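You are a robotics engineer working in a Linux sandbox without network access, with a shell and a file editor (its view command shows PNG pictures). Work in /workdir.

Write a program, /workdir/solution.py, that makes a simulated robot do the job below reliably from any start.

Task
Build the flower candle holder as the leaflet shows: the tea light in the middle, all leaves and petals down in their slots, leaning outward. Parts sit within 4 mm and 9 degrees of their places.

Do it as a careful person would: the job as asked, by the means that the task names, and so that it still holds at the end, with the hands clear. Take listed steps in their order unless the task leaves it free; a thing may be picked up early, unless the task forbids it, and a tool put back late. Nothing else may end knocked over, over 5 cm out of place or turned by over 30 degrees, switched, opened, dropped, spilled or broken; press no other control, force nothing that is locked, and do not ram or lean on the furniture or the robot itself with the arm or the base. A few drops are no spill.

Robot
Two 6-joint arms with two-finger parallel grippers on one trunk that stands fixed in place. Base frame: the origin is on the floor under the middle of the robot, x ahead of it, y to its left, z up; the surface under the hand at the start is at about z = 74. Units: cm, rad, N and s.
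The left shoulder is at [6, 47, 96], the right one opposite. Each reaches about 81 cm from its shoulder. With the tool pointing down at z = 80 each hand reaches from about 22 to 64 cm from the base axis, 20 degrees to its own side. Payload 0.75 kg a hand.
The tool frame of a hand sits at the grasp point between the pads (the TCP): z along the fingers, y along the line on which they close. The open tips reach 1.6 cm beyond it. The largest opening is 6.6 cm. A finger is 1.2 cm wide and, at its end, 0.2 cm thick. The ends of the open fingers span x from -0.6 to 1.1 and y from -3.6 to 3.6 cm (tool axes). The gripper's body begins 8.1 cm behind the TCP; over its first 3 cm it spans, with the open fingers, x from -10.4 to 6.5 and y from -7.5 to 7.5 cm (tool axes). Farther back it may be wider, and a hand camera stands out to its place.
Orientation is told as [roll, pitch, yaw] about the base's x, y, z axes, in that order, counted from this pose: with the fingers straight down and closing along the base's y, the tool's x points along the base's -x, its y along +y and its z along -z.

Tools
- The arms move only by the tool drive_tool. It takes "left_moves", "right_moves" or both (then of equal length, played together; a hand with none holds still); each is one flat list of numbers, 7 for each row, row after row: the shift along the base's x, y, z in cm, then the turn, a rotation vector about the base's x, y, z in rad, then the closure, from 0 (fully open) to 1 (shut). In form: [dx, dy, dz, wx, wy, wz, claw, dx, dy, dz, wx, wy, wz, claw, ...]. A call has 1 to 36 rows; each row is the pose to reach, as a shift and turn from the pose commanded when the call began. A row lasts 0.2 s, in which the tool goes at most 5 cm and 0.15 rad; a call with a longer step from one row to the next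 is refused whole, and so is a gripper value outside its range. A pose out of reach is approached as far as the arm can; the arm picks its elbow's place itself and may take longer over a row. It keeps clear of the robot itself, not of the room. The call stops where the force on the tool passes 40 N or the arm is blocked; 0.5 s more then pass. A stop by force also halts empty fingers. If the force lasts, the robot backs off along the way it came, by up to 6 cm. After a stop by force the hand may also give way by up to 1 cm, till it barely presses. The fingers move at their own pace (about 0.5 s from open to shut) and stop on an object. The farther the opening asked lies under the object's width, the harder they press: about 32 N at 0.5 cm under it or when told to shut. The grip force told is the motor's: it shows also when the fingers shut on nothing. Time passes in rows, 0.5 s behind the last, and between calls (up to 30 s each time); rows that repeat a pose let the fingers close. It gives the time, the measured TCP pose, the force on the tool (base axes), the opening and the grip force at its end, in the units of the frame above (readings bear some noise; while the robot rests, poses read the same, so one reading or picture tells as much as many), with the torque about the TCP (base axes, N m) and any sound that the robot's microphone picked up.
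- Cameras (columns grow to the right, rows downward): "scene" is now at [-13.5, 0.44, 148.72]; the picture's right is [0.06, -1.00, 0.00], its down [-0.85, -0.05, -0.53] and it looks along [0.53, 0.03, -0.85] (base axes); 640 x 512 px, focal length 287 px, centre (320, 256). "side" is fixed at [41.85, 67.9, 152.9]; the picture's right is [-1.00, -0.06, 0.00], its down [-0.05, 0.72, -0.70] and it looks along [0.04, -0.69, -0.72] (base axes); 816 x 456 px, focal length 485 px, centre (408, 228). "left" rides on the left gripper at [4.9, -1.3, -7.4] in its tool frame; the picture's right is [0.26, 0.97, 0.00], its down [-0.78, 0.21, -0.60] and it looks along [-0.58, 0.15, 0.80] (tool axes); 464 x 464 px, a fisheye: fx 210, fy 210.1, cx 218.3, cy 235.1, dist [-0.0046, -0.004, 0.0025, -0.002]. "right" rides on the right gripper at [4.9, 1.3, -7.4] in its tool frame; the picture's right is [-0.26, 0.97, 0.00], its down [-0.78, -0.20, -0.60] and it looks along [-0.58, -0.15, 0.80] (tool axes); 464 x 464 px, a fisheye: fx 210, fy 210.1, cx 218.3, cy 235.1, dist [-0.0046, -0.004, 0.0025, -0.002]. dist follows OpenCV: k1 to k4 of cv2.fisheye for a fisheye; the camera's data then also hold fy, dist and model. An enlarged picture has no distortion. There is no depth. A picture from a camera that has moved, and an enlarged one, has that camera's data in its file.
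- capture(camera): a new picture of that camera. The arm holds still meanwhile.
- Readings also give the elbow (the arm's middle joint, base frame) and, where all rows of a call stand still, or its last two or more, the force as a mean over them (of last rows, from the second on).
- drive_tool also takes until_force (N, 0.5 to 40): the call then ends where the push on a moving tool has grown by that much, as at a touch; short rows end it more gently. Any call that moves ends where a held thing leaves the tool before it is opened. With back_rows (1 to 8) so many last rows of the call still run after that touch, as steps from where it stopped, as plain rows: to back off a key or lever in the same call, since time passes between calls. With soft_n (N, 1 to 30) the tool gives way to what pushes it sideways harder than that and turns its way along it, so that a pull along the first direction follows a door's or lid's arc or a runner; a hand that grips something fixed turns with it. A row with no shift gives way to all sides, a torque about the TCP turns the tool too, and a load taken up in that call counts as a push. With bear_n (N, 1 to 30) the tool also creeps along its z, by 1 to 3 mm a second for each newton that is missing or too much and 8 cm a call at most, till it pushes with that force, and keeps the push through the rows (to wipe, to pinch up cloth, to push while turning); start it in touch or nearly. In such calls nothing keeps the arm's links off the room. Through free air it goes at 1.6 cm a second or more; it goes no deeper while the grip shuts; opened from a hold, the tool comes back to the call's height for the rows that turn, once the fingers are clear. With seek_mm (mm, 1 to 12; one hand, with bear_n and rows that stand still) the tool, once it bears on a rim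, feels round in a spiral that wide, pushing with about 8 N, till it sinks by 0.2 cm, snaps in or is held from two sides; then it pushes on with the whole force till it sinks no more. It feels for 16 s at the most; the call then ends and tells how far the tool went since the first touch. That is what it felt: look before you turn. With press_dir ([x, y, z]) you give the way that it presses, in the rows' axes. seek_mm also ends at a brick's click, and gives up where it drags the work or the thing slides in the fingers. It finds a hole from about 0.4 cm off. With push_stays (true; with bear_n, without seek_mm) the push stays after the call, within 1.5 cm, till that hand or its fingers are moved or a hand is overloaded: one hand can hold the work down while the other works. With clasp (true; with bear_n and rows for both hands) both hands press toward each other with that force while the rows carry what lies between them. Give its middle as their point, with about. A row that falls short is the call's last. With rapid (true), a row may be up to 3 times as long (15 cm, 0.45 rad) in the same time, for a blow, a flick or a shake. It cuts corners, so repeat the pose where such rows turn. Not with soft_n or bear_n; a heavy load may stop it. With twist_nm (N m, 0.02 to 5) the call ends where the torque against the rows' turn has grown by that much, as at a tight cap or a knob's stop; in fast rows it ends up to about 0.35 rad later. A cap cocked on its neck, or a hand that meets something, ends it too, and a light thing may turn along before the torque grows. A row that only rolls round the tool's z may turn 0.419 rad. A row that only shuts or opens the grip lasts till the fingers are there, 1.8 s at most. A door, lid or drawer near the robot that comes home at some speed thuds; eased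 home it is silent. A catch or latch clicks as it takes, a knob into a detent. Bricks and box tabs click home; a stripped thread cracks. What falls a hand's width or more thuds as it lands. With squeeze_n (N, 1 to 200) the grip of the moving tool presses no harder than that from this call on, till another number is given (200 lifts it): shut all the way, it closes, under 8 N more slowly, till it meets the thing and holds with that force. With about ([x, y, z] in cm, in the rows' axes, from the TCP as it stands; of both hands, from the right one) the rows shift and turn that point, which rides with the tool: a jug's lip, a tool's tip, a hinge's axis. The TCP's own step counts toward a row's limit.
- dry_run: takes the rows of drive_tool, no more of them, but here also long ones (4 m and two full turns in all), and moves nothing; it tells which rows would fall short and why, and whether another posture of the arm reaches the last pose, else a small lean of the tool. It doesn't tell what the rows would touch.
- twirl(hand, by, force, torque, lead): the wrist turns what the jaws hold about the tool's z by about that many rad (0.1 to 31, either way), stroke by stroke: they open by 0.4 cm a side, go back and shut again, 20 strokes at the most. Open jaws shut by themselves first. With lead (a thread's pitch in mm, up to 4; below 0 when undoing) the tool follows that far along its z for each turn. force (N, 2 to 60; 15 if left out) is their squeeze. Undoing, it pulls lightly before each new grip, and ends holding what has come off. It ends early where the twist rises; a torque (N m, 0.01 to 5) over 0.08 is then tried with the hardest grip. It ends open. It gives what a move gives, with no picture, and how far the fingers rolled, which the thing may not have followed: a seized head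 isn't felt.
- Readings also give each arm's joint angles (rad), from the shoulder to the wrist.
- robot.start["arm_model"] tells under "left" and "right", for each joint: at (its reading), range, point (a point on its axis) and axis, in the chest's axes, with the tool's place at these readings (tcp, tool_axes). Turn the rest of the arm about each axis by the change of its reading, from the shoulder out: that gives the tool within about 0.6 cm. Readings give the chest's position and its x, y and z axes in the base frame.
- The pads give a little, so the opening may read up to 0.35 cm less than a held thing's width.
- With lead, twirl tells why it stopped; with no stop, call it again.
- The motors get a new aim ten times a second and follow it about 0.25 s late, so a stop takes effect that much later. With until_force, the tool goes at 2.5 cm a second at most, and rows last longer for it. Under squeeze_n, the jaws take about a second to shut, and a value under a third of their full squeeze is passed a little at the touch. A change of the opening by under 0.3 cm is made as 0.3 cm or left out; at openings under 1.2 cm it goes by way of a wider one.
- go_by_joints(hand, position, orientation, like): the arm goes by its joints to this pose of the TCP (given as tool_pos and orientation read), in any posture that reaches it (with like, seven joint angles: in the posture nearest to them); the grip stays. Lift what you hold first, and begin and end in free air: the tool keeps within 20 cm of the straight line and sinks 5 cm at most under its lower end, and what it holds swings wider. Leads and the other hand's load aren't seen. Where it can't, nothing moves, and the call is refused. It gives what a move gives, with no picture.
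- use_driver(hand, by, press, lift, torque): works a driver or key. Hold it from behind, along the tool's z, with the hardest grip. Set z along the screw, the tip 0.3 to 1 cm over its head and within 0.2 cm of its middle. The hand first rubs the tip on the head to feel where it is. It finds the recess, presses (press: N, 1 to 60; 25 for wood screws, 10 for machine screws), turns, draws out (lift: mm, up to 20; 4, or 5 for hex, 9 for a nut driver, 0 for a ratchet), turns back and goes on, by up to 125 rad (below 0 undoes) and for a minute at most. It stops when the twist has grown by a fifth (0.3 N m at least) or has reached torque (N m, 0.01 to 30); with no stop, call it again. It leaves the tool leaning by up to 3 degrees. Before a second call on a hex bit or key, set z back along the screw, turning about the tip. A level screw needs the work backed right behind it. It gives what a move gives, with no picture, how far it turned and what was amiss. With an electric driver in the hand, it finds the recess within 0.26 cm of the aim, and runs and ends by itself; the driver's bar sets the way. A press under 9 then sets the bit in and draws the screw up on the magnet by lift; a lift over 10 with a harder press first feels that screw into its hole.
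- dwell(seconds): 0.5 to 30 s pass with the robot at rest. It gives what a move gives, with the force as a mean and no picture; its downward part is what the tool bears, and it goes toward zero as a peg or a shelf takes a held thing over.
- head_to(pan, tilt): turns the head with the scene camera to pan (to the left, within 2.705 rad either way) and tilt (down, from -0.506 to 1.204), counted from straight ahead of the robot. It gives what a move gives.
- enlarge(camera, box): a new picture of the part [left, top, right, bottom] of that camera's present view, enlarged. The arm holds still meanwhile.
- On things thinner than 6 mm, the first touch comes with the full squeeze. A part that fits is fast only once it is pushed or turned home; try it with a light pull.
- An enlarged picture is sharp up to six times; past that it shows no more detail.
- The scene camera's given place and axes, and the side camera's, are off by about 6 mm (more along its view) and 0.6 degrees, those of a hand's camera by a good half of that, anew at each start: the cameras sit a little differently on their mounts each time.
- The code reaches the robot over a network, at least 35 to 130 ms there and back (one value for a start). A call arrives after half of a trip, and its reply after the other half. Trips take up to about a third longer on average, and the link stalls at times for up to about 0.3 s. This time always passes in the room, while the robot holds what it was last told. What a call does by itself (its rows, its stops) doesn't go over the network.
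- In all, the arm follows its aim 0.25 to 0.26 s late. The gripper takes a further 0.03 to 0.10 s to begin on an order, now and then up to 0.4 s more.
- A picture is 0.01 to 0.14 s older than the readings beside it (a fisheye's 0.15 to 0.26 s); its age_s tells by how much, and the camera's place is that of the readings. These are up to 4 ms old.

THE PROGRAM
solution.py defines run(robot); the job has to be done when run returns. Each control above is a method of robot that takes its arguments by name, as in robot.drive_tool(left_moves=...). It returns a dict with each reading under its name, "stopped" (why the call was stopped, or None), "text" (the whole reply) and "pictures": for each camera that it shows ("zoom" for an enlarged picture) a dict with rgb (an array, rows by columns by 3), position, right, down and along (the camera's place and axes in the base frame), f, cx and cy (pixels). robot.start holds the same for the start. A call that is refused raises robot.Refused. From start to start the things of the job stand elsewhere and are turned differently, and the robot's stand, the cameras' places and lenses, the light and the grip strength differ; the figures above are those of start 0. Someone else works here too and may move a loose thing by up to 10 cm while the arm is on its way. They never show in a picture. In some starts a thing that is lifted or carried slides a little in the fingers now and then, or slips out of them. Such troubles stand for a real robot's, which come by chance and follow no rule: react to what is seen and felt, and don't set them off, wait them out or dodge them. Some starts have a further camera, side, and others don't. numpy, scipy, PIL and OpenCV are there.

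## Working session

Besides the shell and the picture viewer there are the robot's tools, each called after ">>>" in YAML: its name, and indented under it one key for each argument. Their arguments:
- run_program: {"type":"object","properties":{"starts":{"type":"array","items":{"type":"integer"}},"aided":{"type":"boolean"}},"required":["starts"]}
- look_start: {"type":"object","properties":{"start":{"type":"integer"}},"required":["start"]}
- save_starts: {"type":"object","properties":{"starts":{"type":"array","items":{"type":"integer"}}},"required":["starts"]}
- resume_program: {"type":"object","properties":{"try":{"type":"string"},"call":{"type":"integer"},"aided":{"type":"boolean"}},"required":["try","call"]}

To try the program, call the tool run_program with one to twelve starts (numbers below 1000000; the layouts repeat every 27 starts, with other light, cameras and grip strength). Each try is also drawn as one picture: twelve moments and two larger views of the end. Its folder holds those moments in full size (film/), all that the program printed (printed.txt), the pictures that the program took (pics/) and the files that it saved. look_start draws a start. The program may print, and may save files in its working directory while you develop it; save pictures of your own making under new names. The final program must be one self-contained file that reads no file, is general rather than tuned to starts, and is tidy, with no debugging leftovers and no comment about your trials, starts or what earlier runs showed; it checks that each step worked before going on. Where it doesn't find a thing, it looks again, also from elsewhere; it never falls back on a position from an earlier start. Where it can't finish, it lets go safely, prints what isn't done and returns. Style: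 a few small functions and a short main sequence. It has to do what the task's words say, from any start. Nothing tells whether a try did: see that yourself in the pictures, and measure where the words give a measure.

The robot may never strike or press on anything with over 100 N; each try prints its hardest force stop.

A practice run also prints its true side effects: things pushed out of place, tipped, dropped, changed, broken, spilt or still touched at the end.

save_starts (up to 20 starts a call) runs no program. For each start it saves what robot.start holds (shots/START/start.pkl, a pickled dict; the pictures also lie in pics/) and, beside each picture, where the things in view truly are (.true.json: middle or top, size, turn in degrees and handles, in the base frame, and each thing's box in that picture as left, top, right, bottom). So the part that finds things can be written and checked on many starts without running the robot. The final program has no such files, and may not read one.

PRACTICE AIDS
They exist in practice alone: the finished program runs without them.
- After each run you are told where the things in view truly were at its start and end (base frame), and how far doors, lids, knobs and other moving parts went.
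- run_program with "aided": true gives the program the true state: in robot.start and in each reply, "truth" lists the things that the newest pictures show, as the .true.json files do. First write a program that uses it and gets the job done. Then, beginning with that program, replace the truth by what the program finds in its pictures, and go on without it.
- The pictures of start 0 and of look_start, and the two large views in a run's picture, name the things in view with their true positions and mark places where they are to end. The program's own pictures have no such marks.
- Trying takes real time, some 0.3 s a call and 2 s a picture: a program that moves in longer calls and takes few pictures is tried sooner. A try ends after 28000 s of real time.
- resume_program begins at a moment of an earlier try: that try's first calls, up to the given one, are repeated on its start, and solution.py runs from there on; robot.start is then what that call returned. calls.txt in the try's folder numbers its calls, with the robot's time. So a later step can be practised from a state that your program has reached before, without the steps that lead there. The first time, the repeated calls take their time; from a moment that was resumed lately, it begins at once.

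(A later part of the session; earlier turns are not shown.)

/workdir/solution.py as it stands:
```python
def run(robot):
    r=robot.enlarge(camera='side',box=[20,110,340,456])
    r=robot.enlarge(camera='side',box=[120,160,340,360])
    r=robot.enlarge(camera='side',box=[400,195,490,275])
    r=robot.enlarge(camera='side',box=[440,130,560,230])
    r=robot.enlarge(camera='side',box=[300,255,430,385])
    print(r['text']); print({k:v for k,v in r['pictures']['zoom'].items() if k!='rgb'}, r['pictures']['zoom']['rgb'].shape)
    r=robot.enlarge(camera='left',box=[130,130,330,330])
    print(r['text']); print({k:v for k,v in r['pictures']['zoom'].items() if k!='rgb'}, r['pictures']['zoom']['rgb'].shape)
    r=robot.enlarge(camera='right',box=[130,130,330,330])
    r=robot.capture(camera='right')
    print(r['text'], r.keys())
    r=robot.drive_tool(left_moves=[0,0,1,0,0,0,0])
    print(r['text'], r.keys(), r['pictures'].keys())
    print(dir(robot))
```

>>> run_program:
  starts: [1]
  aided: true

```text
start 1: the program ran to its end; ended at 2 s after 9 calls; force stops 0; side effects: none; picture: runs/004_start1/film.png
truly, at the start (base frame, cm): flower base middle [52.8, 2.5, 75.2], turned -89.0 degrees; yellow tea light middle [40.3, 4.6, 74.7], turned -90.0 degrees; clay leaf middle [54.3, 33.2, 77.0], turned -81.0 degrees; clay leaf middle [55.5, 25.3, 77.0], turned -81.0 degrees; clay leaf middle [56.7, 17.4, 77.0], turned -81.0 degrees; clay leaf middle [63.8, 30.6, 77.0], turned -81.0 degrees; clay leaf middle [65.0, 22.7, 77.0], turned -81.0 degrees; clay petal middle [45.3, -8.6, 77.8], turned -100.0 degrees; clay petal middle [43.9, -16.5, 77.9], turned -100.0 degrees; clay petal middle [42.5, -24.4, 77.8], turned -100.0 degrees; clay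 petal middle [53.4, -14.1, 77.8], turned -100.0 degrees; clay petal middle [52.1, -22.0, 77.8], turned -100.0 degrees; leaf stand middle [57.7, 25.6, 74.9], turned -81.0 degrees; petal stand middle [46.2, -16.9, 74.9], turned -100.0 degrees
truly, at the end (base frame, cm): flower base middle [52.8, 2.5, 75.2], turned -89.0 degrees; yellow tea light middle [40.3, 4.6, 74.7], turned -90.0 degrees; clay leaf middle [54.3, 33.2, 77.0], turned -81.0 degrees; clay leaf middle [55.5, 25.3, 77.0], turned -81.0 degrees; clay leaf middle [56.7, 17.4, 77.0], turned -81.0 degrees; clay leaf middle [63.8, 30.6, 77.0], turned -81.0 degrees; clay leaf middle [65.0, 22.7, 77.0], turned -81.0 degrees; clay petal middle [45.3, -8.6, 77.8], turned -100.0 degrees; clay petal middle [43.9, -16.5, 77.9], turned -100.0 degrees; clay petal middle [42.5, -24.4, 77.8], turned -100.0 degrees; clay petal middle [53.4, -14.1, 77.8], turned -100.0 degrees; clay petal middle [52.1, -22.0, 77.8], turned -100.0 degrees; leaf stand middle [57.7, 25.6, 74.9], turned -81.0 degrees; petal stand middle [46.2, -16.9, 74.9], turned -100.0 degrees
3.51 times; it has an f, cx and cy of its own
{'position': array([ 33.18,  88.2 , 142.89]), 'right': array([-0.9562, -0.2927,  0.    ]), 'down': array([-0.1765,  0.5768, -0.7976]), 'along': array([ 0.2334, -0.7626, -0.6032]), 'f': 2154.7, 'cx': 558.8, 'cy': -94.7, 'age_s': 0.031} (456, 816, 3)
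1.90 times; it has an f, cx and cy of its own
{'position': array([ 32.23,  18.28, 110.22]), 'right': array([-0.254 ,  0.9671,  0.0116]), 'down': array([0.7804, 0.1979, 0.5931]), 'along': array([ 0.5714,  0.1598, -0.805 ]), 'f': 399.5, 'cx': 199.7, 'cy': 246.1, 'age_s': 0.206} (464, 464, 3)
taken dict_keys(['stopped', 'text', 'taken', 'truth', 'pictures'])
clock: 1.8
left_tool_pos: [36.92, 19.63, 103.43]
left_orientation: [0.014, 0.011, 0.0]
left_force: [-4.1, 3.1, -2.7]
left_torque: [-0.1, -0.08, 0.02]
left_width: 6.6
left_finger_force: 0.0
left_joint angles: [0.726, 0.195, 0.0, 1.405, -0.002, 1.559, 0.724]
left_elbow: [14.7, 39.31, 124.29]
right_tool_pos: [27.02, -10.51, 106.24]
right_orientation: [-0.01, 0.007, 0.002]
right_force: [-0.5, -1.6, -1.2]
right_torque: [0.05, -0.01, 0.02]
right_width: 6.6
right_finger_force: 0.1
right_joint angles: [1.047, 0.223, 0.0, 1.272, 0.002, 1.66, 1.047]
right_elbow: [12.19, -36.2, 123.9]
left joints allow a turn about the tool's z of: [3.665, -2.269]
chest position: [0.0, 0.01, 96.0]
chest axes: [[1.0, 0.0, 0.0], [0.0, 1.0, 0.0], [0.0, 0.0, 1.0]]
head pan, tilt: [-0.101, 0.7] dict_keys(['stopped', 'text', 'clock', 'left_tool_pos', 'left_orientation', 'left_force', 'left_torque', 'left_width', 'left_finger_force', 'left_joint angles', 'left_elbow', 'right_tool_pos', 'right_orientation', 'right_force', 'right_torque', 'right_width', 'right_finger_force', 'right_joint angles', 'right_elbow', "left joints allow a turn about the tool's z of", 'chest position', 'chest axes', 'head pan, tilt', 'truth', 'pictures']) dict_keys([])
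['Refused', '__class__', '__delattr__', '__dict__', '__dir__', '__doc__', '__eq__', '__firstlineno__', '__format__', '__ge__', '__getattr__', '__getattribute__', '__getstate__', '__gt__', '__hash__', '__init__', '__init_subclass__', '__le__', '__lt__', '__module__', '__ne__', '__new__', '__reduce__', '__reduce_ex__', '__repr__', '__setattr__', '__sizeof__', '__static_attributes__', '__str__', '__subclasshook__', '__weakref__', '_answer', '_n', 'start']
```

```bash
cd /workdir; ls -R runs/004_start1 | head -50; cat runs/004_start1/calls.txt; head -30 runs/004_start1/printed.txt
```

```text
runs/004_start1:
calls.txt
film
film.png
pics
printed.txt
solution.py

runs/004_start1/film:
00_0s.png
01_0s.png
02_0s.png
03_0s.png
04_0s.png
05_0s.png
06_2s.png
07_2s.png
08_2s.png
09_2s.png
10_2s.png
11_2s.png

runs/004_start1/pics:
000_left.json
000_left.png
000_right.json
000_right.png
000_scene.json
000_scene.png
000_side.json
000_side.png
001_zoom.json
001_zoom.png
002_zoom.json
002_zoom.png
003_zoom.json
003_zoom.png
004_zoom.json
004_zoom.png
005_zoom.json
005_zoom.png
006_zoom.json
006_zoom.png
007_zoom.json
007_zoom.png
008_right.json
008_right.png
1 0.1 s enlarge
2 0.2 s enlarge
3 0.4 s enlarge
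4 0.5 s enlarge
5 0.6 s enlarge
6 0.8 s enlarge
7 0.9 s enlarge
8 1.0 s capture
9 1.8 s drive_tool
3.51 times; it has an f, cx and cy of its own
{'position': array([ 33.18,  88.2 , 142.89]), 'right': array([-0.9562, -0.2927,  0.    ]), 'down': array([-0.1765,  0.5768, -0.7976]), 'along': array([ 0.2334, -0.7626, -0.6032]), 'f': 2154.7, 'cx': 558.8, 'cy': -94.7, 'age_s': 0.031} (456, 816, 3)
1.90 times; it has an f, cx and cy of its own
{'position': array([ 32.23,  18.28, 110.22]), 'right': array([-0.254 ,  0.9671,  0.0116]), 'down': array([0.7804, 0.1979, 0.5931]), 'along': array([ 0.5714,  0.1598, -0.805 ]), 'f': 399.5, 'cx': 199.7, 'cy': 246.1, 'age_s': 0.206} (464, 464, 3)
taken dict_keys(['stopped', 'text', 'taken', 'truth', 'pictures'])
clock: 1.8
left_tool_pos: [36.92, 19.63, 103.43]
left_orientation: [0.014, 0.011, 0.0]
left_force: [-4.1, 3.1, -2.7]
left_torque: [-0.1, -0.08, 0.02]
left_width: 6.6
left_finger_force: 0.0
left_joint angles: [0.726, 0.195, 0.0, 1.405, -0.002, 1.559, 0.724]
left_elbow: [14.7, 39.31, 124.29]
right_tool_pos: [27.02, -10.51, 106.24]
right_orientation: [-0.01, 0.007, 0.002]
right_force: [-0.5, -1.6, -1.2]
right_torque: [0.05, -0.01, 0.02]
right_width: 6.6
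right_finger_force: 0.1
right_joint angles: [1.047, 0.223, 0.0, 1.272, 0.002, 1.66, 1.047]
right_elbow: [12.19, -36.2, 123.9]
left joints allow a turn about the tool's z of: [3.665, -2.269]
chest position: [0.0, 0.01, 96.0]
chest axes: [[1.0, 0.0, 0.0], [0.0, 1.0, 0.0], [0.0, 0.0, 1.0]]
head pan, tilt: [-0.101, 0.7] dict_keys(['stopped', 'text', 'clock', 'left_tool_pos', 'left_orientation', 'left_force', 'left_torque', 'left_width', 'left_finger_force', 'left_joint angles', 'left_elbow', 'right_tool_pos', 'right_orientation', 'right_force', 'right_torque', 'right_width', 'right_finger_force', 'right_joint angles', 'right_elbow', "left joints allow a turn about the tool's z of", 'chest position', 'chest axes', 'head pan, tilt', 'truth', 'pictures']) dict_keys([])
['Refused', '__class__', '__delattr__', '__dict__', '__dir__', '__doc__', '__eq__', '__firstlineno__', '__format__', '__ge__', '__getattr__', '__getattribute__', '__getstate__', '__gt__', '__hash__', '__init__', '__init_subclass__', '__le__', '__lt__', '__module__', '__ne__', '__new__', '__reduce__', '__reduce_ex__', '__repr__', '__setattr__', '__sizeof__', '__static_attributes__', '__str__', '__subclasshook__', '__weakref__', '_answer', '_n', 'start']
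```

View /workdir/runs/004_start1/pics/001_zoom.png

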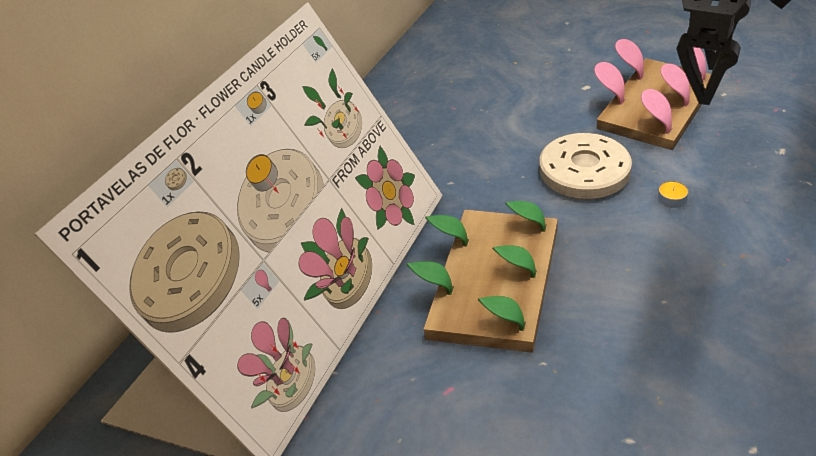

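View /workdir/runs/004_start1/pics/003_zoom.png

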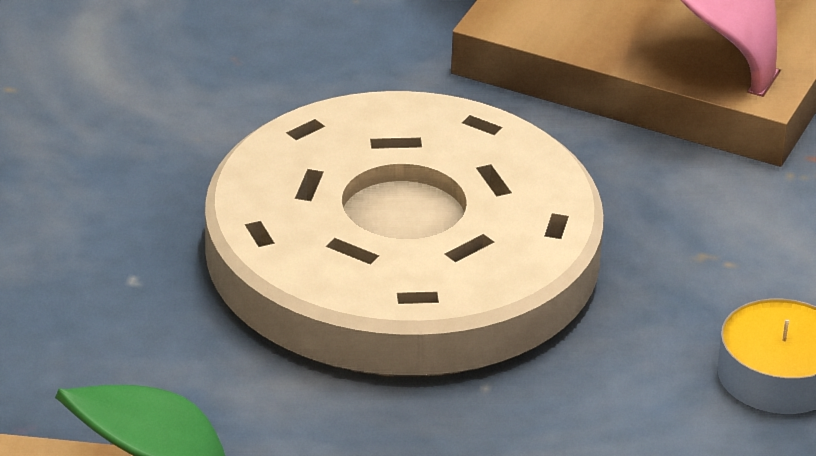

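View /workdir/runs/004_start1/pics/004_zoom.png

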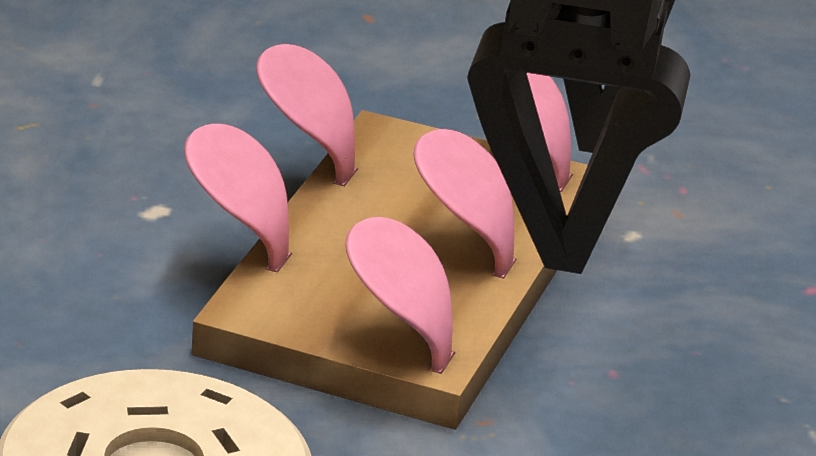

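View /workdir/runs/004_start1/pics/005_zoom.png

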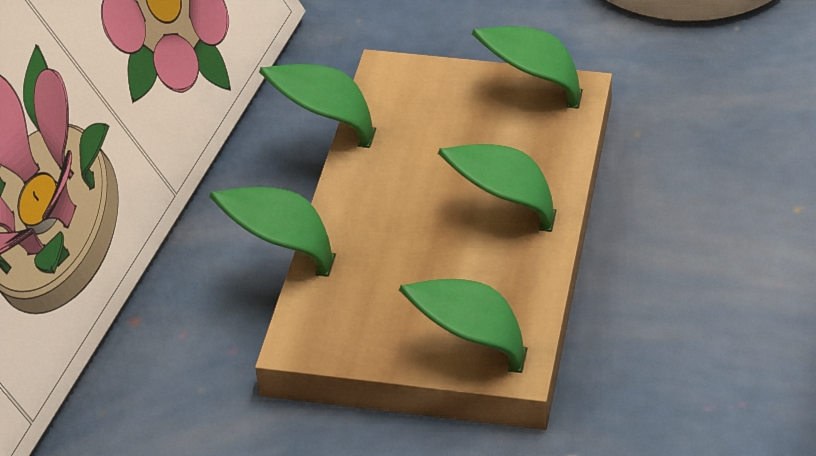

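View /workdir/runs/004_start1/pics/006_zoom.png

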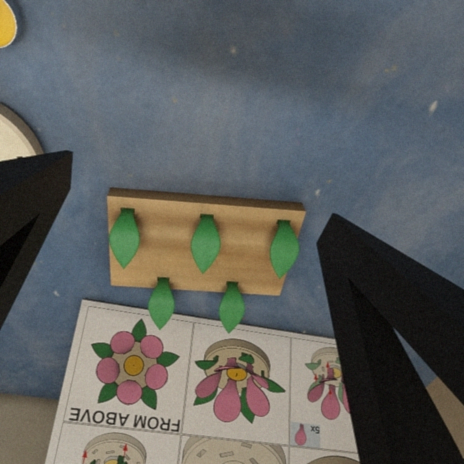

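View /workdir/runs/004_start1/film.png

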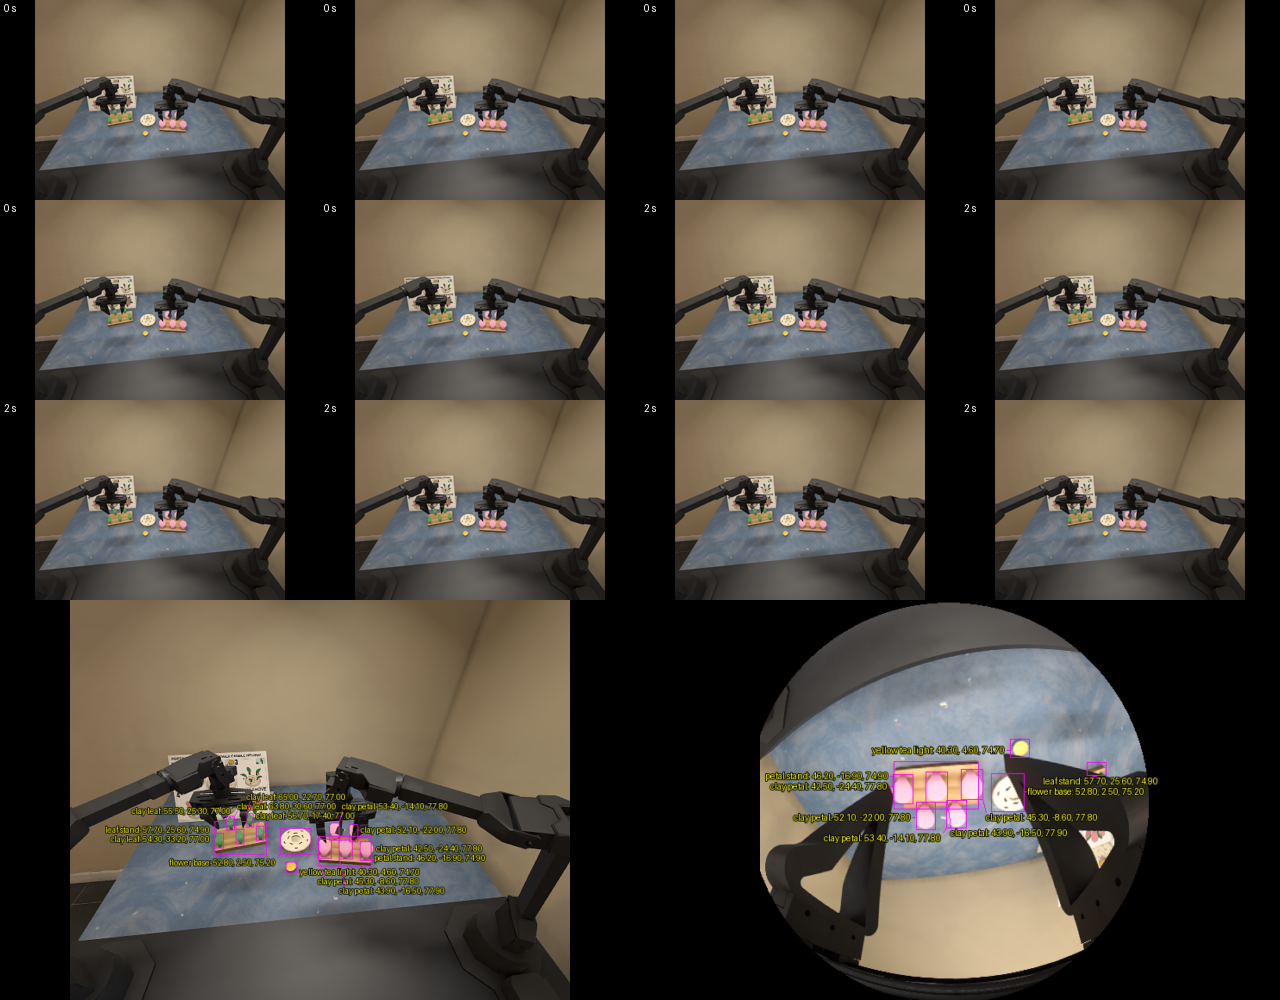

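```bash
cd /workdir; cat > dev/mont.py <<'E'
import sys,cv2,numpy as np
def mont(files,out,cols=4,w=400):
    ims=[]
    for f in files:
        im=cv2.imread(f) if isinstance(f,str) else f
        h=int(im.shape[0]*w/im.shape[1]); ims.append(cv2.resize(im,(w,h),interpolation=cv2.INTER_AREA))
    H=max(i.shape[0] for i in ims)
    ims=[np.pad(i,((0,H-i.shape[0]),(0,0),(0,0))) for i in ims]
    while len(ims)%cols: ims.append(np.zeros_like(ims[0]))
    cv2.imwrite(out,np.vstack([np.hstack(ims[i:i+cols]) for i in range(0,len(ims),cols)]))
if __name__=='__main__':
    mont(sys.argv[4:],sys.argv[1],int(sys.argv[2]),int(sys.argv[3]))
E
python3 dev/mont.py /tmp/m.png 5 300 $(for s in 2 3 4 5 6 7 8 9 10 11 12 13 14 15 16 17 18 19 20 21; do echo shots/$s/pics/000_scene.png; done)
```

```text
(no output)
```

View /tmp/m.png

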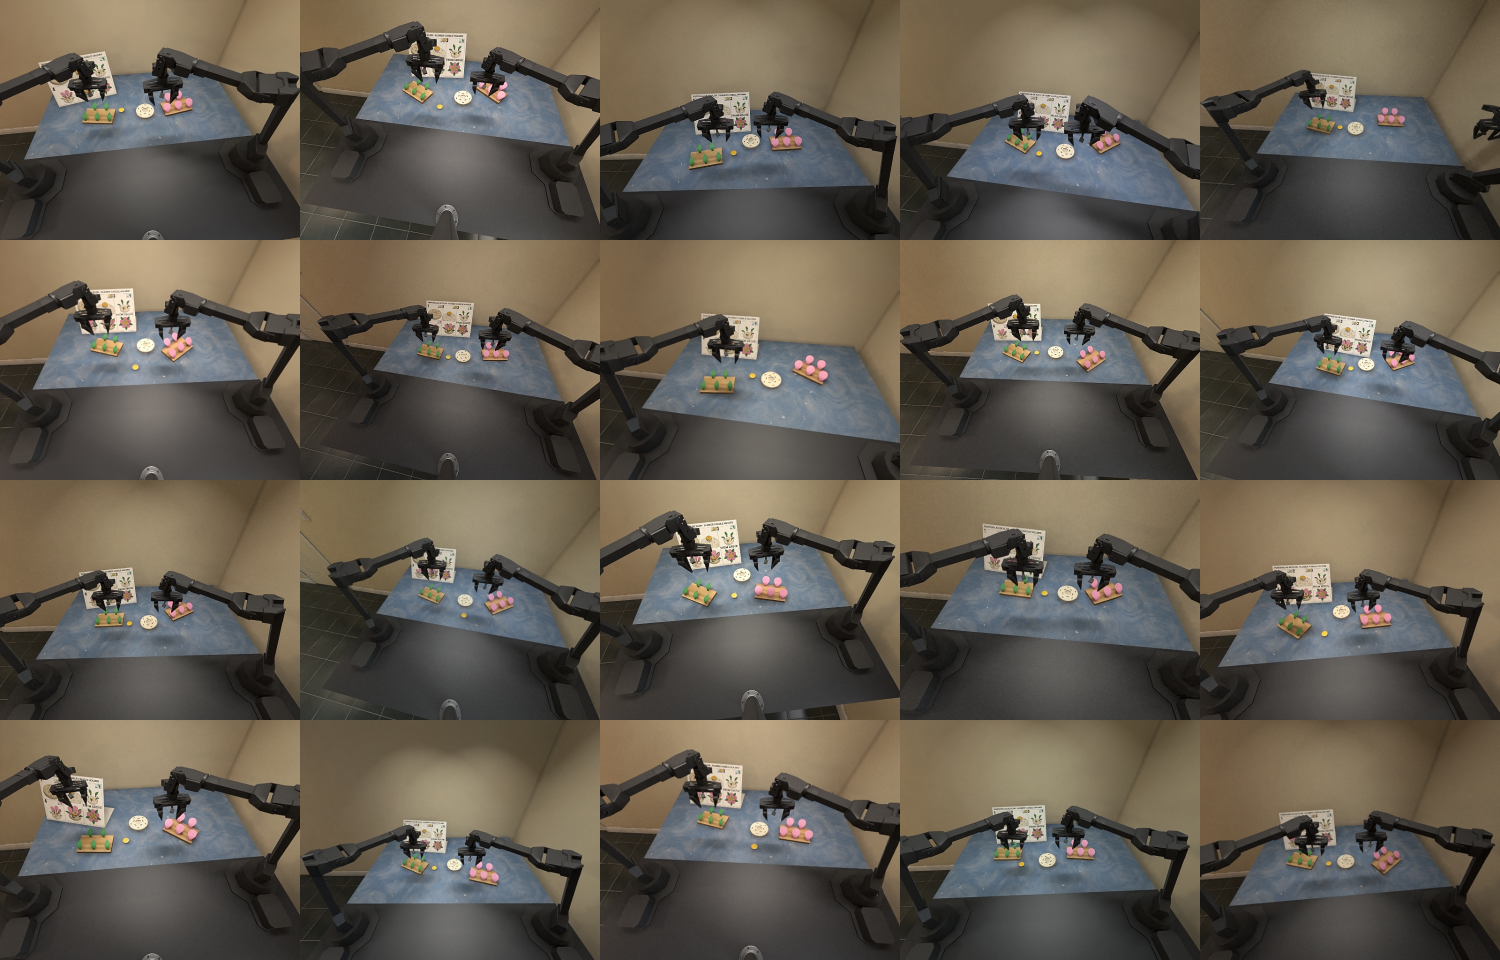

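```bash
cd /workdir; cat > dev/lib.py <<'E'
import numpy as np, cv2, pickle
from scipy.spatial.transform import Rotation as Rot
np.set_printoptions(precision=3,suppress=True,linewidth=160)
DOWN=np.diag([-1.,1,-1])
def rv(v): return cv2.Rodrigues(np.asarray(v,float))[0]
def lg(R): return Rot.from_matrix(R).as_rotvec()
def T(R=np.eye(3),p=(0,0,0)):
    M=np.eye(4); M[:3,:3]=R; M[:3,3]=p; return M
def inv(M): return T(M[:3,:3].T,-M[:3,:3].T@M[:3,3])
def aim(p,az=0,pitch=0,roll=0):
    "tool at p, leaning by pitch toward azimuth az (degrees)"
    return T(rv([0,0,np.radians(az)])@rv([np.radians(roll),0,0])@rv([0,-np.radians(pitch),0])@DOWN,p)
def read(r,h): return T(Rot.from_euler('xyz',r[h+'_orientation']).as_matrix()@DOWN,r[h+'_tool_pos'])
IDX=[0,1,3,4,5,6]
class Kin:
    def __init__(s,start,h):
        m=start['arm_model'][h]; C=T(np.array(start['chest axes']).T,start['chest position'])
        s.q0=np.array(m['at'])[IDX]; s.lim=np.array(m['range'])[IDX]
        s.P=np.array(m['point'])[IDX]@C[:3,:3].T+C[:3,3]
        A=np.array(m['axis'])[IDX]@C[:3,:3].T; s.A=A/np.linalg.norm(A,axis=1)[:,None]
        s.M=C@T(Rot.from_matrix(np.array(m['tool_axes']).T).as_matrix(),m['tcp'])
    def fk(s,q):
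        G=np.eye(4); ax=[];pt=[]
        for a,p,d in zip(s.A,s.P,q-s.q0):
            ax.append(G[:3,:3]@a); pt.append(G[:3,:3]@p+G[:3,3]); R=rv(a*d); G=G@T(R,p-R@p)
        G=G@s.M; ax=np.array(ax)
        return G,np.hstack([np.cross(ax,G[:3,3]-np.array(pt)),ax]).T
    def ik(s,G,q):
        q=np.array(q,float); W=np.array([1,1,1,20,20,20.])
        for _ in range(60):
            F,J=s.fk(q); e=np.r_[G[:3,3]-F[:3,3],lg(G[:3,:3]@F[:3,:3].T)]*W
            if np.linalg.norm(e)<1e-4: break
            J=J*W[:,None]; d=J.T@np.linalg.solve(J@J.T+.05*np.eye(6),e)
            q=np.clip(q+d*min(1,.3/np.abs(d).max()),*s.lim.T)
        return q,np.linalg.norm(e)
class Log:
    def __init__(s,robot): s.r=robot; s.log=[]; s.start=robot.start; s.Refused=robot.Refused; s.n=0
    def __getattr__(s,name):
        def f(**k):
            r=getattr(s.r,name)(**k); s.n+=1
            s.log.append(dict(n=s.n,call=name,args=k,reply={a:b for a,b in r.items() if a!='pictures'},
               pics={c:{a:b for a,b in p.items() if a!='rgb'} for c,p in r['pictures'].items()},note={}))
            return r
        return f
    def note(s,**k): s.log[-1]['note'].update(k)
    def save(s): pickle.dump(dict(start={a:b for a,b in s.start.items() if a!='pictures'},log=s.log),open('log.pkl','wb'))
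class Arm:
    def __init__(s,robot,h):
        s.robot=robot; s.h=h; s.k=Kin(robot.start,h); s.r=robot.start; s.cmd=T(DOWN,robot.start[h+'_tool_pos']); s.claw=0; s.qc=s.k.q0
    @property
    def pose(s): return read(s.r,s.h)
    @property
    def q(s): return np.array(s.r[s.h+'_joint angles'])[IDX]
    def go(s,*goals,claw=None,step=3,turn=.12,hold=1,**kw):
        if claw is not None: s.claw=claw
        path=[];cur=s.cmd
        for G in goals:
            d=G[:3,3]-cur[:3,3]; w=lg(G[:3,:3]@cur[:3,:3].T)
            n=int(max(1,np.ceil(np.linalg.norm(d)/step),np.ceil(np.linalg.norm(w)/turn)))
            path+=[T(rv(w*i/n)@cur[:3,:3],cur[:3,3]+d*i/n) for i in range(1,n+1)]; cur=G
        path+=[cur]*hold
        while path:
            part,path=path[:20],path[20:]; rows=[]
            for P in part: rows+=[*(P[:3,3]-s.cmd[:3,3]),*lg(P[:3,:3]@s.cmd[:3,:3].T),s.claw]
            s.r=s.robot.drive_tool(**{s.h+'_moves':[float(x) for x in rows]},**kw); s.cmd=part[-1]
            s.robot.note(h=s.h,cmd=s.cmd.copy())
            if s.r['stopped']:
                print('STOP',s.r['stopped']); s.cmd=s.pose; break
        return s.r
    def show(s,tag=''):
        s.qc,e=s.k.ik(s.cmd,s.q); qm,_=s.k.ik(s.pose,s.q)
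        print(s.robot.n,tag,s.h[0],'cmd',s.cmd[:3,3].round(2),'err',(s.pose[:3,3]-s.cmd[:3,3]).round(2),'dq mrad',((s.q-s.qc)*1e3).round(0),'F',s.r[s.h+'_force'],'w',s.r[s.h+'_width'],'ik%.2f'%e if e>.01 else '')
def shift(G,d): return T(G[:3,:3],G[:3,3]+np.array(d,float))
def things(r,name): return [t for t in r['truth'] if name in t['name']]
E
cat > dev/mk.sh <<'E'
#!/bin/sh
cat /workdir/dev/lib.py "$@" > /workdir/solution.py
E
chmod +x dev/mk.sh
cat > dev/e1.py <<'E'
def run(robot):
    R=Log(robot); L=Arm(R,'left')
    print(type(robot.start['truth']), robot.start['truth'][:1] if isinstance(robot.start['truth'],list) else robot.start['truth'])
    L.show('start')
    G=aim([38,2,88],0,20)
    L.go(G); L.show()
    print(L.r['text'])
    for ax in range(3):
        for d in [.1,.2,.3,.4,.5,.6,.8,1,1.2,1.4,1.2,1,.8,.6,.4,.2,0,-.2,-.4,-.6,0]:
            L.go(shift(G,np.eye(3)[ax]*d)); L.show('%d %.1f'%(ax,d))
    L.r=R.dwell(seconds=3); L.show('dwell')
    R.save()
E
dev/mk.sh dev/e1.py
```

```text
(no output)
```

>>> run_program:
  starts: [1]
  aided: true

```text
start 1: the program ran to its end; ended at 71 s after 65 calls; force stops 0; side effects: none; picture: runs/005_start1/film.png
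truly, at the start (base frame, cm): flower base middle [52.8, 2.5, 75.2], turned -89.0 degrees; yellow tea light middle [40.3, 4.6, 74.7], turned -90.0 degrees; clay leaf middle [54.3, 33.2, 77.0], turned -81.0 degrees; clay leaf middle [55.5, 25.3, 77.0], turned -81.0 degrees; clay leaf middle [56.7, 17.4, 77.0], turned -81.0 degrees; clay leaf middle [63.8, 30.6, 77.0], turned -81.0 degrees; clay leaf middle [65.0, 22.7, 77.0], turned -81.0 degrees; clay petal middle [45.3, -8.6, 77.8], turned -100.0 degrees; clay petal middle [43.9, -16.5, 77.9], turned -100.0 degrees; clay petal middle [42.5, -24.4, 77.8], turned -100.0 degrees; clay petal middle [53.4, -14.1, 77.8], turned -100.0 degrees; clay petal middle [52.1, -22.0, 77.8], turned -100.0 degrees; leaf stand middle [57.7, 25.6, 74.9], turned -81.0 degrees; petal stand middle [46.2, -16.9, 74.9], turned -100.0 degrees
truly, at the end (base frame, cm): flower base middle [52.8, 2.5, 75.2], turned -89.0 degrees; yellow tea light middle [40.3, 4.6, 74.7], turned -90.0 degrees; clay leaf middle [54.3, 33.2, 77.0], turned -81.0 degrees; clay leaf middle [55.5, 25.3, 77.0], turned -81.0 degrees; clay leaf middle [56.7, 17.4, 77.0], turned -81.0 degrees; clay leaf middle [63.8, 30.6, 77.0], turned -81.0 degrees; clay leaf middle [65.0, 22.7, 77.0], turned -81.0 degrees; clay petal middle [45.3, -8.6, 77.8], turned -100.0 degrees; clay petal middle [43.9, -16.5, 77.9], turned -100.0 degrees; clay petal middle [42.5, -24.4, 77.8], turned -100.0 degrees; clay petal middle [53.4, -14.1, 77.8], turned -100.0 degrees; clay petal middle [52.1, -22.0, 77.8], turned -100.0 degrees; petal stand middle [46.2, -16.9, 74.9], turned -100.0 degrees; leaf stand middle [57.7, 25.6, 74.9], turned -81.0 degrees
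0.68] dq mrad [ 4. 11.  3. -2.  4. -0.] F [1.5, -3.7, 0.2] w 6.6 
45 2 0.2 l cmd [38.   2.  88.2] err [-0.21  0.14 -0.8 ] dq mrad [ 4. 12.  4. -3.  1. -0.] F [0.6, -1.8, -0.3] w 6.6 
46 2 0.3 l cmd [38.   2.  88.3] err [-0.24  0.2  -0.89] dq mrad [ 2. 13.  6. -3.  3. -1.] F [-0.4, 0.1, -0.7] w 6.6 
47 2 0.4 l cmd [38.   2.  88.4] err [-0.23  0.27 -0.98] dq mrad [ 2. 14.  7. -4.  4. -0.] F [-1.3, 1.3, -0.3] w 6.6 
48 2 0.5 l cmd [38.   2.  88.5] err [-0.23  0.26 -1.05] dq mrad [ 2. 15.  8. -4.  1.  1.] F [-0.6, 1.6, -1.4] w 6.6 
49 2 0.6 l cmd [38.   2.  88.6] err [-0.24  0.28 -1.14] dq mrad [ 2. 16.  9. -4.  1. -0.] F [0.0, 0.6, -1.3] w 6.6 
50 2 0.8 l cmd [38.   2.  88.8] err [-0.25  0.34 -1.31] dq mrad [ 2. 18. 12. -5. -2.  1.] F [0.3, -1.0, -2.0] w 6.6 
51 2 1.0 l cmd [38.  2. 89.] err [-0.29  0.39 -1.47] dq mrad [ 2. 20. 13. -4. -1.  0.] F [-1.0, 2.1, -2.0] w 6.6 
52 2 1.2 l cmd [38.   2.  89.2] err [-0.32  0.44 -1.64] dq mrad [ 2. 23. 16. -4. -2.  0.] F [0.4, 1.0, -2.1] w 6.6 
53 2 1.4 l cmd [38.   2.  89.4] err [-0.34  0.45 -1.8 ] dq mrad [ 2. 23. 17. -5. -5.  2.] F [0.9, 0.1, -2.2] w 6.6 
54 2 1.2 l cmd [38.   2.  89.2] err [-0.31  0.45 -1.56] dq mrad [ 2. 21. 14. -4.  1. -2.] F [-1.0, 0.3, -2.1] w 6.6 
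55 2 1.0 l cmd [38.  2. 89.] err [-0.29  0.44 -1.34] dq mrad [ 2. 18. 11. -3.  5. -4.] F [-1.5, -0.1, -2.3] w 6.6 
56 2 0.8 l cmd [38.   2.  88.8] err [-0.23  0.34 -1.11] dq mrad [ 2. 16.  8. -2.  4. -6.] F [1.7, -3.3, 0.4] w 6.6 
57 2 0.6 l cmd [38.   2.  88.6] err [-0.22  0.3  -0.9 ] dq mrad [ 2. 14.  5. -1.  8. -5.] F [0.8, -2.5, 0.0] w 6.6 
58 2 0.4 l cmd [38.   2.  88.4] err [-0.24  0.25 -0.78] dq mrad [ 2. 12.  6. -1.  8. -4.] F [1.8, -2.3, 1.4] w 6.6 
59 2 0.2 l cmd [38.   2.  88.2] err [-0.22  0.2  -0.58] dq mrad [ 2.  9.  3.  0.  8. -6.] F [0.5, -2.9, 1.5] w 6.6 
60 2 0.0 l cmd [38.  2. 88.] err [-0.17  0.12 -0.37] dq mrad [ 2.  7.  0.  0.  8. -4.] F [1.1, -4.1, 1.4] w 6.6 
61 2 -0.2 l cmd [38.   2.  87.8] err [-0.15  0.07 -0.22] dq mrad [ 2.  5. -1.  1.  8. -4.] F [2.1, -4.2, 1.4] w 6.6 
62 2 -0.4 l cmd [38.   2.  87.6] err [-0.16  0.1  -0.13] dq mrad [ 2.  2.  0. -0.  7. -6.] F [1.8, -3.0, 1.8] w 6.6 
63 2 -0.6 l cmd [38.   2.  87.4] err [-0.14  0.05  0.  ] dq mrad [ 2. -0.  0.  1.  7. -5.] F [1.5, -2.6, 0.8] w 6.6 
64 2 0.0 l cmd [38.  2. 88.] err [-0.19  0.21 -0.65] dq mrad [ 2.  7.  8. -2. -1.  1.] F [0.3, 0.4, -0.5] w 6.6 
65 dwell l cmd [38.  2. 88.] err [-0.2   0.22 -0.65] dq mrad [ 2.  7.  8. -2. -1.  1.] F [-0.6, 0.9, -0.3] w 6.6
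```

```bash
cd /workdir; cat $(ls -d runs/* | tail -1)/printed.txt | cut -c1-200
```

```text
<class 'list'> [{'name': 'flower base', 'centre': [52.8, 2.5, 75.2], 'size': [12.6, 12.6, 2.4], 'yaw': -89.0, 'tilt': 0, 'foot_top_z': [74.0, 76.4]}]
0 start l cmd [ 36.98  19.55 102.74] err [0. 0. 0.] dq mrad [  1.   7. -10.  -1.  14.  -0.] F [1.7, -0.4, -0.5] w 6.6 
1  l cmd [38.  2. 88.] err [-0.16  0.52  0.04] dq mrad [ -3. -10.  15.   3.   8. -11.] F [-4.4, 6.8, 0.4] w 6.6 
clock: 2.4
left_tool_pos: [37.84, 2.52, 88.04]
left_orientation: [0.014, -0.342, -0.009]
left_force: [-4.4, 6.8, 0.4]
left_torque: [0.09, 0.06, 0.06]
left_width: 6.6
left_finger_force: 0.0
left_joint angles: [1.058, 0.648, 0.0, 1.244, -0.337, 1.112, 1.18]
left_elbow: [17.21, 27.1, 116.3]
right_tool_pos: [27.02, -10.51, 106.24]
right_orientation: [-0.01, 0.007, 0.0]
right_force: [-1.0, -0.8, -0.4]
right_torque: [0.03, -0.03, 0.01]
right_width: 6.6
right_finger_force: 0.0
right_joint angles: [1.047, 0.223, 0.0, 1.272, 0.002, 1.66, 1.047]
right_elbow: [12.19, -36.2, 123.9]
left joints allow a turn about the tool's z of: [4.189, -1.745]
chest position: [0.0, 0.01, 96.0]
chest axes: [[1.0, 0.0, 0.0], [0.0, 1.0, 0.0], [0.0, 0.0, 1.0]]
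head pan, tilt: [-0.101, 0.7]
2 0 0.1 l cmd [38.1  2.  88. ] err [-0.22  0.44  0.08] dq mrad [ -1. -11.  16.   1.   7.  -9.] F [-3.0, 7.3, 0.2] w 6.6 
3 0 0.2 l cmd [38.2  2.  88. ] err [-0.26  0.36  0.08] dq mrad [  1. -11.  15.   0.   7.  -7.] F [-3.9, 6.7, 0.2] w 6.6 
4 0 0.3 l cmd [38.3  2.  88. ] err [-0.32  0.27  0.02] dq mrad [ 2. -9. 15. -0.  6. -4.] F [-4.6, 6.4, 0.6] w 6.6 
5 0 0.4 l cmd [38.4  2.  88. ] err [-0.39  0.23  0.05] dq mrad [  4. -11.  16.  -1.   5.  -2.] F [-4.0, 5.4, 0.2] w 6.6 
6 0 0.5 l cmd [38.5  2.  88. ] err [-0.39  0.21 -0.04] dq mrad [ 4. -7. 15. -1.  4. -2.] F [-2.2, 3.8, 0.1] w 6.6 
7 0 0.6 l cmd [38.6  2.  88. ] err [-0.34  0.26 -0.02] dq mrad [ 3. -9. 16. -2.  3. -3.] F [-3.7, 6.7, 0.6] w 6.6 
8 0 0.8 l cmd [38.8  2.  88. ] err [-0.29  0.32 -0.01] dq mrad [  2. -11.  18.  -3.   1.  -4.] F [-4.3, 6.6, -1.0] w 6.6 
9 0 1.0 l cmd [39.  2. 88.] err [-0.3   0.34  0.02] dq mrad [  3. -13.  20.  -4.  -0.  -3.] F [-4.6, 6.2, -0.9] w 6.6 
10 0 1.2 l cmd [39.2  2.  88. ] err [-0.35  0.26  0.04] dq mrad [  3. -12.  19.  -3.  -0.  -2.] F [-4.7, 6.8, -0.6] w 6.6 
11 0 1.4 l cmd [39.4  2.  88. ] err [-0.28  0.26  0.  ] dq mrad [  3. -10.  19.  -2.  -1.  -3.] F [-3.8, 7.2, 0.0] w 6.6 
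12 0 1.2 l cmd [39.2  2.  88. ] err [-0.07  0.25  0.  ] dq mrad [-1. -6. 10. -1.  1. -7.] F [-1.7, 2.0, 1.1] w 6.6 
13 0 1.0 l cmd [39.  2. 88.] err [ 0.08  0.23 -0.02] dq mrad [ -4.  -2.   3.   0.   3. -10.] F [1.5, -2.1, 1.0] w 6.6 
14 0 0.8 l cmd [38.8  2.  88. ] err [-0.01  0.29 -0.3 ] dq mrad [-2.  2.  6.  1.  4. -9.] F [1.6, -3.4, 1.5] w 6.6 
15 0 0.6 l cmd [38.6  2.  88. ] err [-0.09  0.2  -0.39] dq mrad [ 0.  6.  2.  0.  6. -3.] F [2.6, -3.8, 1.4] w 6.6 
16 0 0.4 l cmd [38.4  2.  88. ] err [-0.11  0.22 -0.62] dq mrad [-0.  9.  2. -1.  7. -4.] F [2.1, -4.3, 1.2] w 6.6 
17 0 0.2 l cmd [38.2  2.  88. ] err [-0.17  0.3  -0.85] dq mrad [ 1. 12.  5.  0.  5. -4.] F [3.7, -5.5, 1.0] w 6.6 
18 0 0.0 l cmd [38.  2. 88.] err [-0.17  0.21 -0.91] dq mrad [ 0. 16.  0.  0.  6. -4.] F [3.0, -5.3, 0.8] w 6.6 
19 0 -0.2 l cmd [37.8  2.  88. ] err [-0.17  0.27 -1.13] dq mrad [ 1. 20.  1.  1.  6. -4.] F [2.2, -6.5, -0.2] w 6.6 
20 0 -0.4 l cmd [37.6  2.  88. ] err [-0.16  0.3  -1.26] dq mrad [ 0. 23. -0. -0.  6. -4.] F [3.3, -5.8, 0.1] w 6.6 
21 0 -0.6 l cmd [37.4  2.  88. ] err [-0.21  0.35 -1.43] dq mrad [ 1. 26.  3.  1.  8. -4.] F [3.4, -7.8, -1.1] w 6.6 
22 0 0.0 l cmd [38.  2. 88.] err [-0.55  0.54 -1.47] dq mrad [ 5. 14. 21. -2.  3.  3.] F [-1.6, 3.0, -1.9] w 6.6 
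23 1 0.1 l cmd [38.   2.1 88. ] err [-0.42  0.47 -1.38] dq mrad [ 3. 17. 14. -2.  6.  1.] F [-1.0, -0.5, -0.4] w 6.6 
24 1 0.2 l cmd [38.   2.2 88. ] err [-0.41  0.34 -1.36] dq mrad [ 4. 20.  8. -1.  7.  1.] F [2.5, -4.0, -0.8] w 6.6 
25 1 0.3 l cmd [38.   2.3 88. ] err [-0.38  0.2  -1.38] dq mrad [ 5. 23.  4. -1.  5.  1.] F [2.7, -7.2, -0.9] w 6.6 
26 1 0.4 l cmd [38.   2.4 88. ] err [-0.34  0.28 -1.57] dq mrad [ 4. 27.  6. -1.  5.  1.] F [3.5, -6.1, -1.7] w 6.6 
27 1 0.5 l cmd [38.   2.5 88. ] err [-0.34  0.26 -1.63] dq mrad [ 3. 28.  1. -0.  6.  1.] F [3.3, -6.9, -0.7] w 6.6 
28 1 0.6 l cmd [38.   2.6 88. ] err [-0.36  0.25 -1.7 ] dq mrad [ 4. 31.  2. -0.  6.  1.] F [3.7, -7.3, -1.1] w 6.6 
29 1 0.8 l cmd [38.   2.8 88. ] err [-0.28  0.3  -1.87] dq mrad [ 3. 35. -1.  0.  6. -1.] F [4.2, -7.9, -0.9] w 6.6 
30 1 1.0 l cmd [38.  3. 88.] err [-0.4   0.35 -1.81] dq mrad [ 3. 31.  4. -1.  7. -1.] F [4.1, -7.7, -1.1] w 6.6 
31 1 1.2 l cmd [38.   3.2 88. ] err [-0.34  0.32 -1.79] dq mrad [ 3. 32.  2. -0.  7. -1.] F [4.1, -7.6, -0.4] w 6.6 
32 1 1.4 l cmd [38.   3.4 88. ] err [-0.39  0.33 -1.83] dq mrad [ 4. 31.  5.  0.  5. -1.] F [4.0, -7.3, -1.8] w 6.6 
33 1 1.2 l cmd [38.   3.2 88. ] err [-0.35  0.56 -1.8 ] dq mrad [ 2. 25. 16. -0. -0. -1.] F [1.1, -3.0, -2.3] w 6.6 
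34 1 1.0 l cmd [38.  3. 88.] err [-0.28  0.64 -1.58] dq mrad [-0. 19. 20. -1. -2. -1.] F [-1.3, 2.1, -2.1] w 6.6 
35 1 0.8 l cmd [38.   2.8 88. ] err [-0.21  0.62 -1.25] dq mrad [-2. 11. 20. -4. -3. -1.] F [-2.1, 3.6, -1.1] w 6.6 
36 1 0.6 l cmd [38.   2.6 88. ] err [-0.12  0.54 -0.79] dq mrad [-3.  5. 17. -2. -1. -1.] F [-2.3, 4.5, -2.1] w 6.6 
37 1 0.4 l cmd [38.   2.4 88. ] err [-0.11  0.43 -0.42] dq mrad [-1. -1. 16. -3. -0. -1.] F [-3.7, 5.7, -0.5] w 6.6 
38 1 0.2 l cmd [38.   2.2 88. ] err [-0.07  0.42 -0.14] dq mrad [-1. -8. 17. -3. -0. -1.] F [-3.2, 6.4, -0.5] w 6.6 
39 1 0.0 l cmd [38.  2. 88.] err [-0.06  0.42  0.04] dq mrad [ -2. -10.  17.  -4.  -1.  -1.] F [-3.7, 7.3, 0.1] w 6.6 
40 1 -0.2 l cmd [38.   1.8 88. ] err [-0.08  0.32  0.06] dq mrad [ 0. -8. 13. -5.  1. -1.] F [-3.6, 7.2, -0.8] w 6.6 
41 1 -0.4 l cmd [38.   1.6 88. ] err [-0.02  0.36  0.02] dq mrad [-2. -8. 13. -3.  2. -1.] F [-4.4, 8.1, 0.0] w 6.6 
42 1 -0.6 l cmd [38.   1.4 88. ] err [-0.11  0.38  0.06] dq mrad [-0. -9. 16. -4.  2. -1.] F [-3.5, 7.5, 0.5] w 6.6 
43 1 0.0 l cmd [38.  2. 88.] err [-0.24  0.07 -0.56] dq mrad [ 4. 10.  0. -2.  6. -1.] F [2.6, -4.2, 1.1] w 6.6 
44 2 0.1 l cmd [38.   2.  88.1] err [-0.23  0.1  -0.68] dq mrad [ 4. 11.  3. -2.  4. -0.] F [1.5, -3.7, 0.2] w 6.6 
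45 2 0.2 l cmd [38.   2.  88.2] err [-0.21  0.14 -0.8 ] dq mrad [ 4. 12.  4. -3.  1. -0.] F [0.6, -1.8, -0.3] w 6.6 
46 2 0.3 l cmd [38.   2.  88.3] err [-0.24  0.2  -0.89] dq mrad [ 2. 13.  6. -3.  3. -1.] F [-0.4, 0.1, -0.7] w 6.6 
47 2 0.4 l cmd [38.   2.  88.4] err [-0.23  0.27 -0.98] dq mrad [ 2. 14.  7. -4.  4. -0.] F [-1.3, 1.3, -0.3] w 6.6 
48 2 0.5 l cmd [38.   2.  88.5] err [-0.23  0.26 -1.05] dq mrad [ 2. 15.  8. -4.  1.  1.] F [-0.6, 1.6, -1.4] w 6.6 
49 2 0.6 l cmd [38.   2.  88.6] err [-0.24  0.28 -1.14] dq mrad [ 2. 16.  9. -4.  1. -0.] F [0.0, 0.6, -1.3] w 6.6 
50 2 0.8 l cmd [38.   2.  88.8] err [-0.25  0.34 -1.31] dq mrad [ 2. 18. 12. -5. -2.  1.] F [0.3, -1.0, -2.0] w 6.6 
51 2 1.0 l cmd [38.  2. 89.] err [-0.29  0.39 -1.47] dq mrad [ 2. 20. 13. -4. -1.  0.] F [-1.0, 2.1, -2.0] w 6.6 
52 2 1.2 l cmd [38.   2.  89.2] err [-0.32  0.44 -1.64] dq mrad [ 2. 23. 16. -4. -2.  0.] F [0.4, 1.0, -2.1] w 6.6 
53 2 1.4 l cmd [38.   2.  89.4] err [-0.34  0.45 -1.8 ] dq mrad [ 2. 23. 17. -5. -5.  2.] F [0.9, 0.1, -2.2] w 6.6 
54 2 1.2 l cmd [38.   2.  89.2] err [-0.31  0.45 -1.56] dq mrad [ 2. 21. 14. -4.  1. -2.] F [-1.0, 0.3, -2.1] w 6.6 
55 2 1.0 l cmd [38.  2. 89.] err [-0.29  0.44 -1.34] dq mrad [ 2. 18. 11. -3.  5. -4.] F [-1.5, -0.1, -2.3] w 6.6 
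56 2 0.8 l cmd [38.   2.  88.8] err [-0.23  0.34 -1.11] dq mrad [ 2. 16.  8. -2.  4. -6.] F [1.7, -3.3, 0.4] w 6.6 
57 2 0.6 l cmd [38.   2.  88.6] err [-0.22  0.3  -0.9 ] dq mrad [ 2. 14.  5. -1.  8. -5.] F [0.8, -2.5, 0.0] w 6.6 
58 2 0.4 l cmd [38.   2.  88.4] err [-0.24  0.25 -0.78] dq mrad [ 2. 12.  6. -1.  8. -4.] F [1.8, -2.3, 1.4] w 6.6 
59 2 0.2 l cmd [38.   2.  88.2] err [-0.22  0.2  -0.58] dq mrad [ 2.  9.  3.  0.  8. -6.] F [0.5, -2.9, 1.5] w 6.6 
60 2 0.0 l cmd [38.  2. 88.] err [-0.17  0.12 -0.37] dq mrad [ 2.  7.  0.  0.  8. -4.] F [1.1, -4.1, 1.4] w 6.6 
61 2 -0.2 l cmd [38.   2.  87.8] err [-0.15  0.07 -0.22] dq mrad [ 2.  5. -1.  1.  8. -4.] F [2.1, -4.2, 1.4] w 6.6 
62 2 -0.4 l cmd [38.   2.  87.6] err [-0.16  0.1  -0.13] dq mrad [ 2.  2.  0. -0.  7. -6.] F [1.8, -3.0, 1.8] w 6.6 
63 2 -0.6 l cmd [38.   2.  87.4] err [-0.14  0.05  0.  ] dq mrad [ 2. -0.  0.  1.  7. -5.] F [1.5, -2.6, 0.8] w 6.6 
64 2 0.0 l cmd [38.  2. 88.] err [-0.19  0.21 -0.65] dq mrad [ 2.  7.  8. -2. -1.  1.] F [0.3, 0.4, -0.5] w 6.6 
65 dwell l cmd [38.  2. 88.] err [-0.2   0.22 -0.65] dq mrad [ 2.  7.  8. -2. -1.  1.] F [-0.6, 0.9, -0.3] w 6.6 
```

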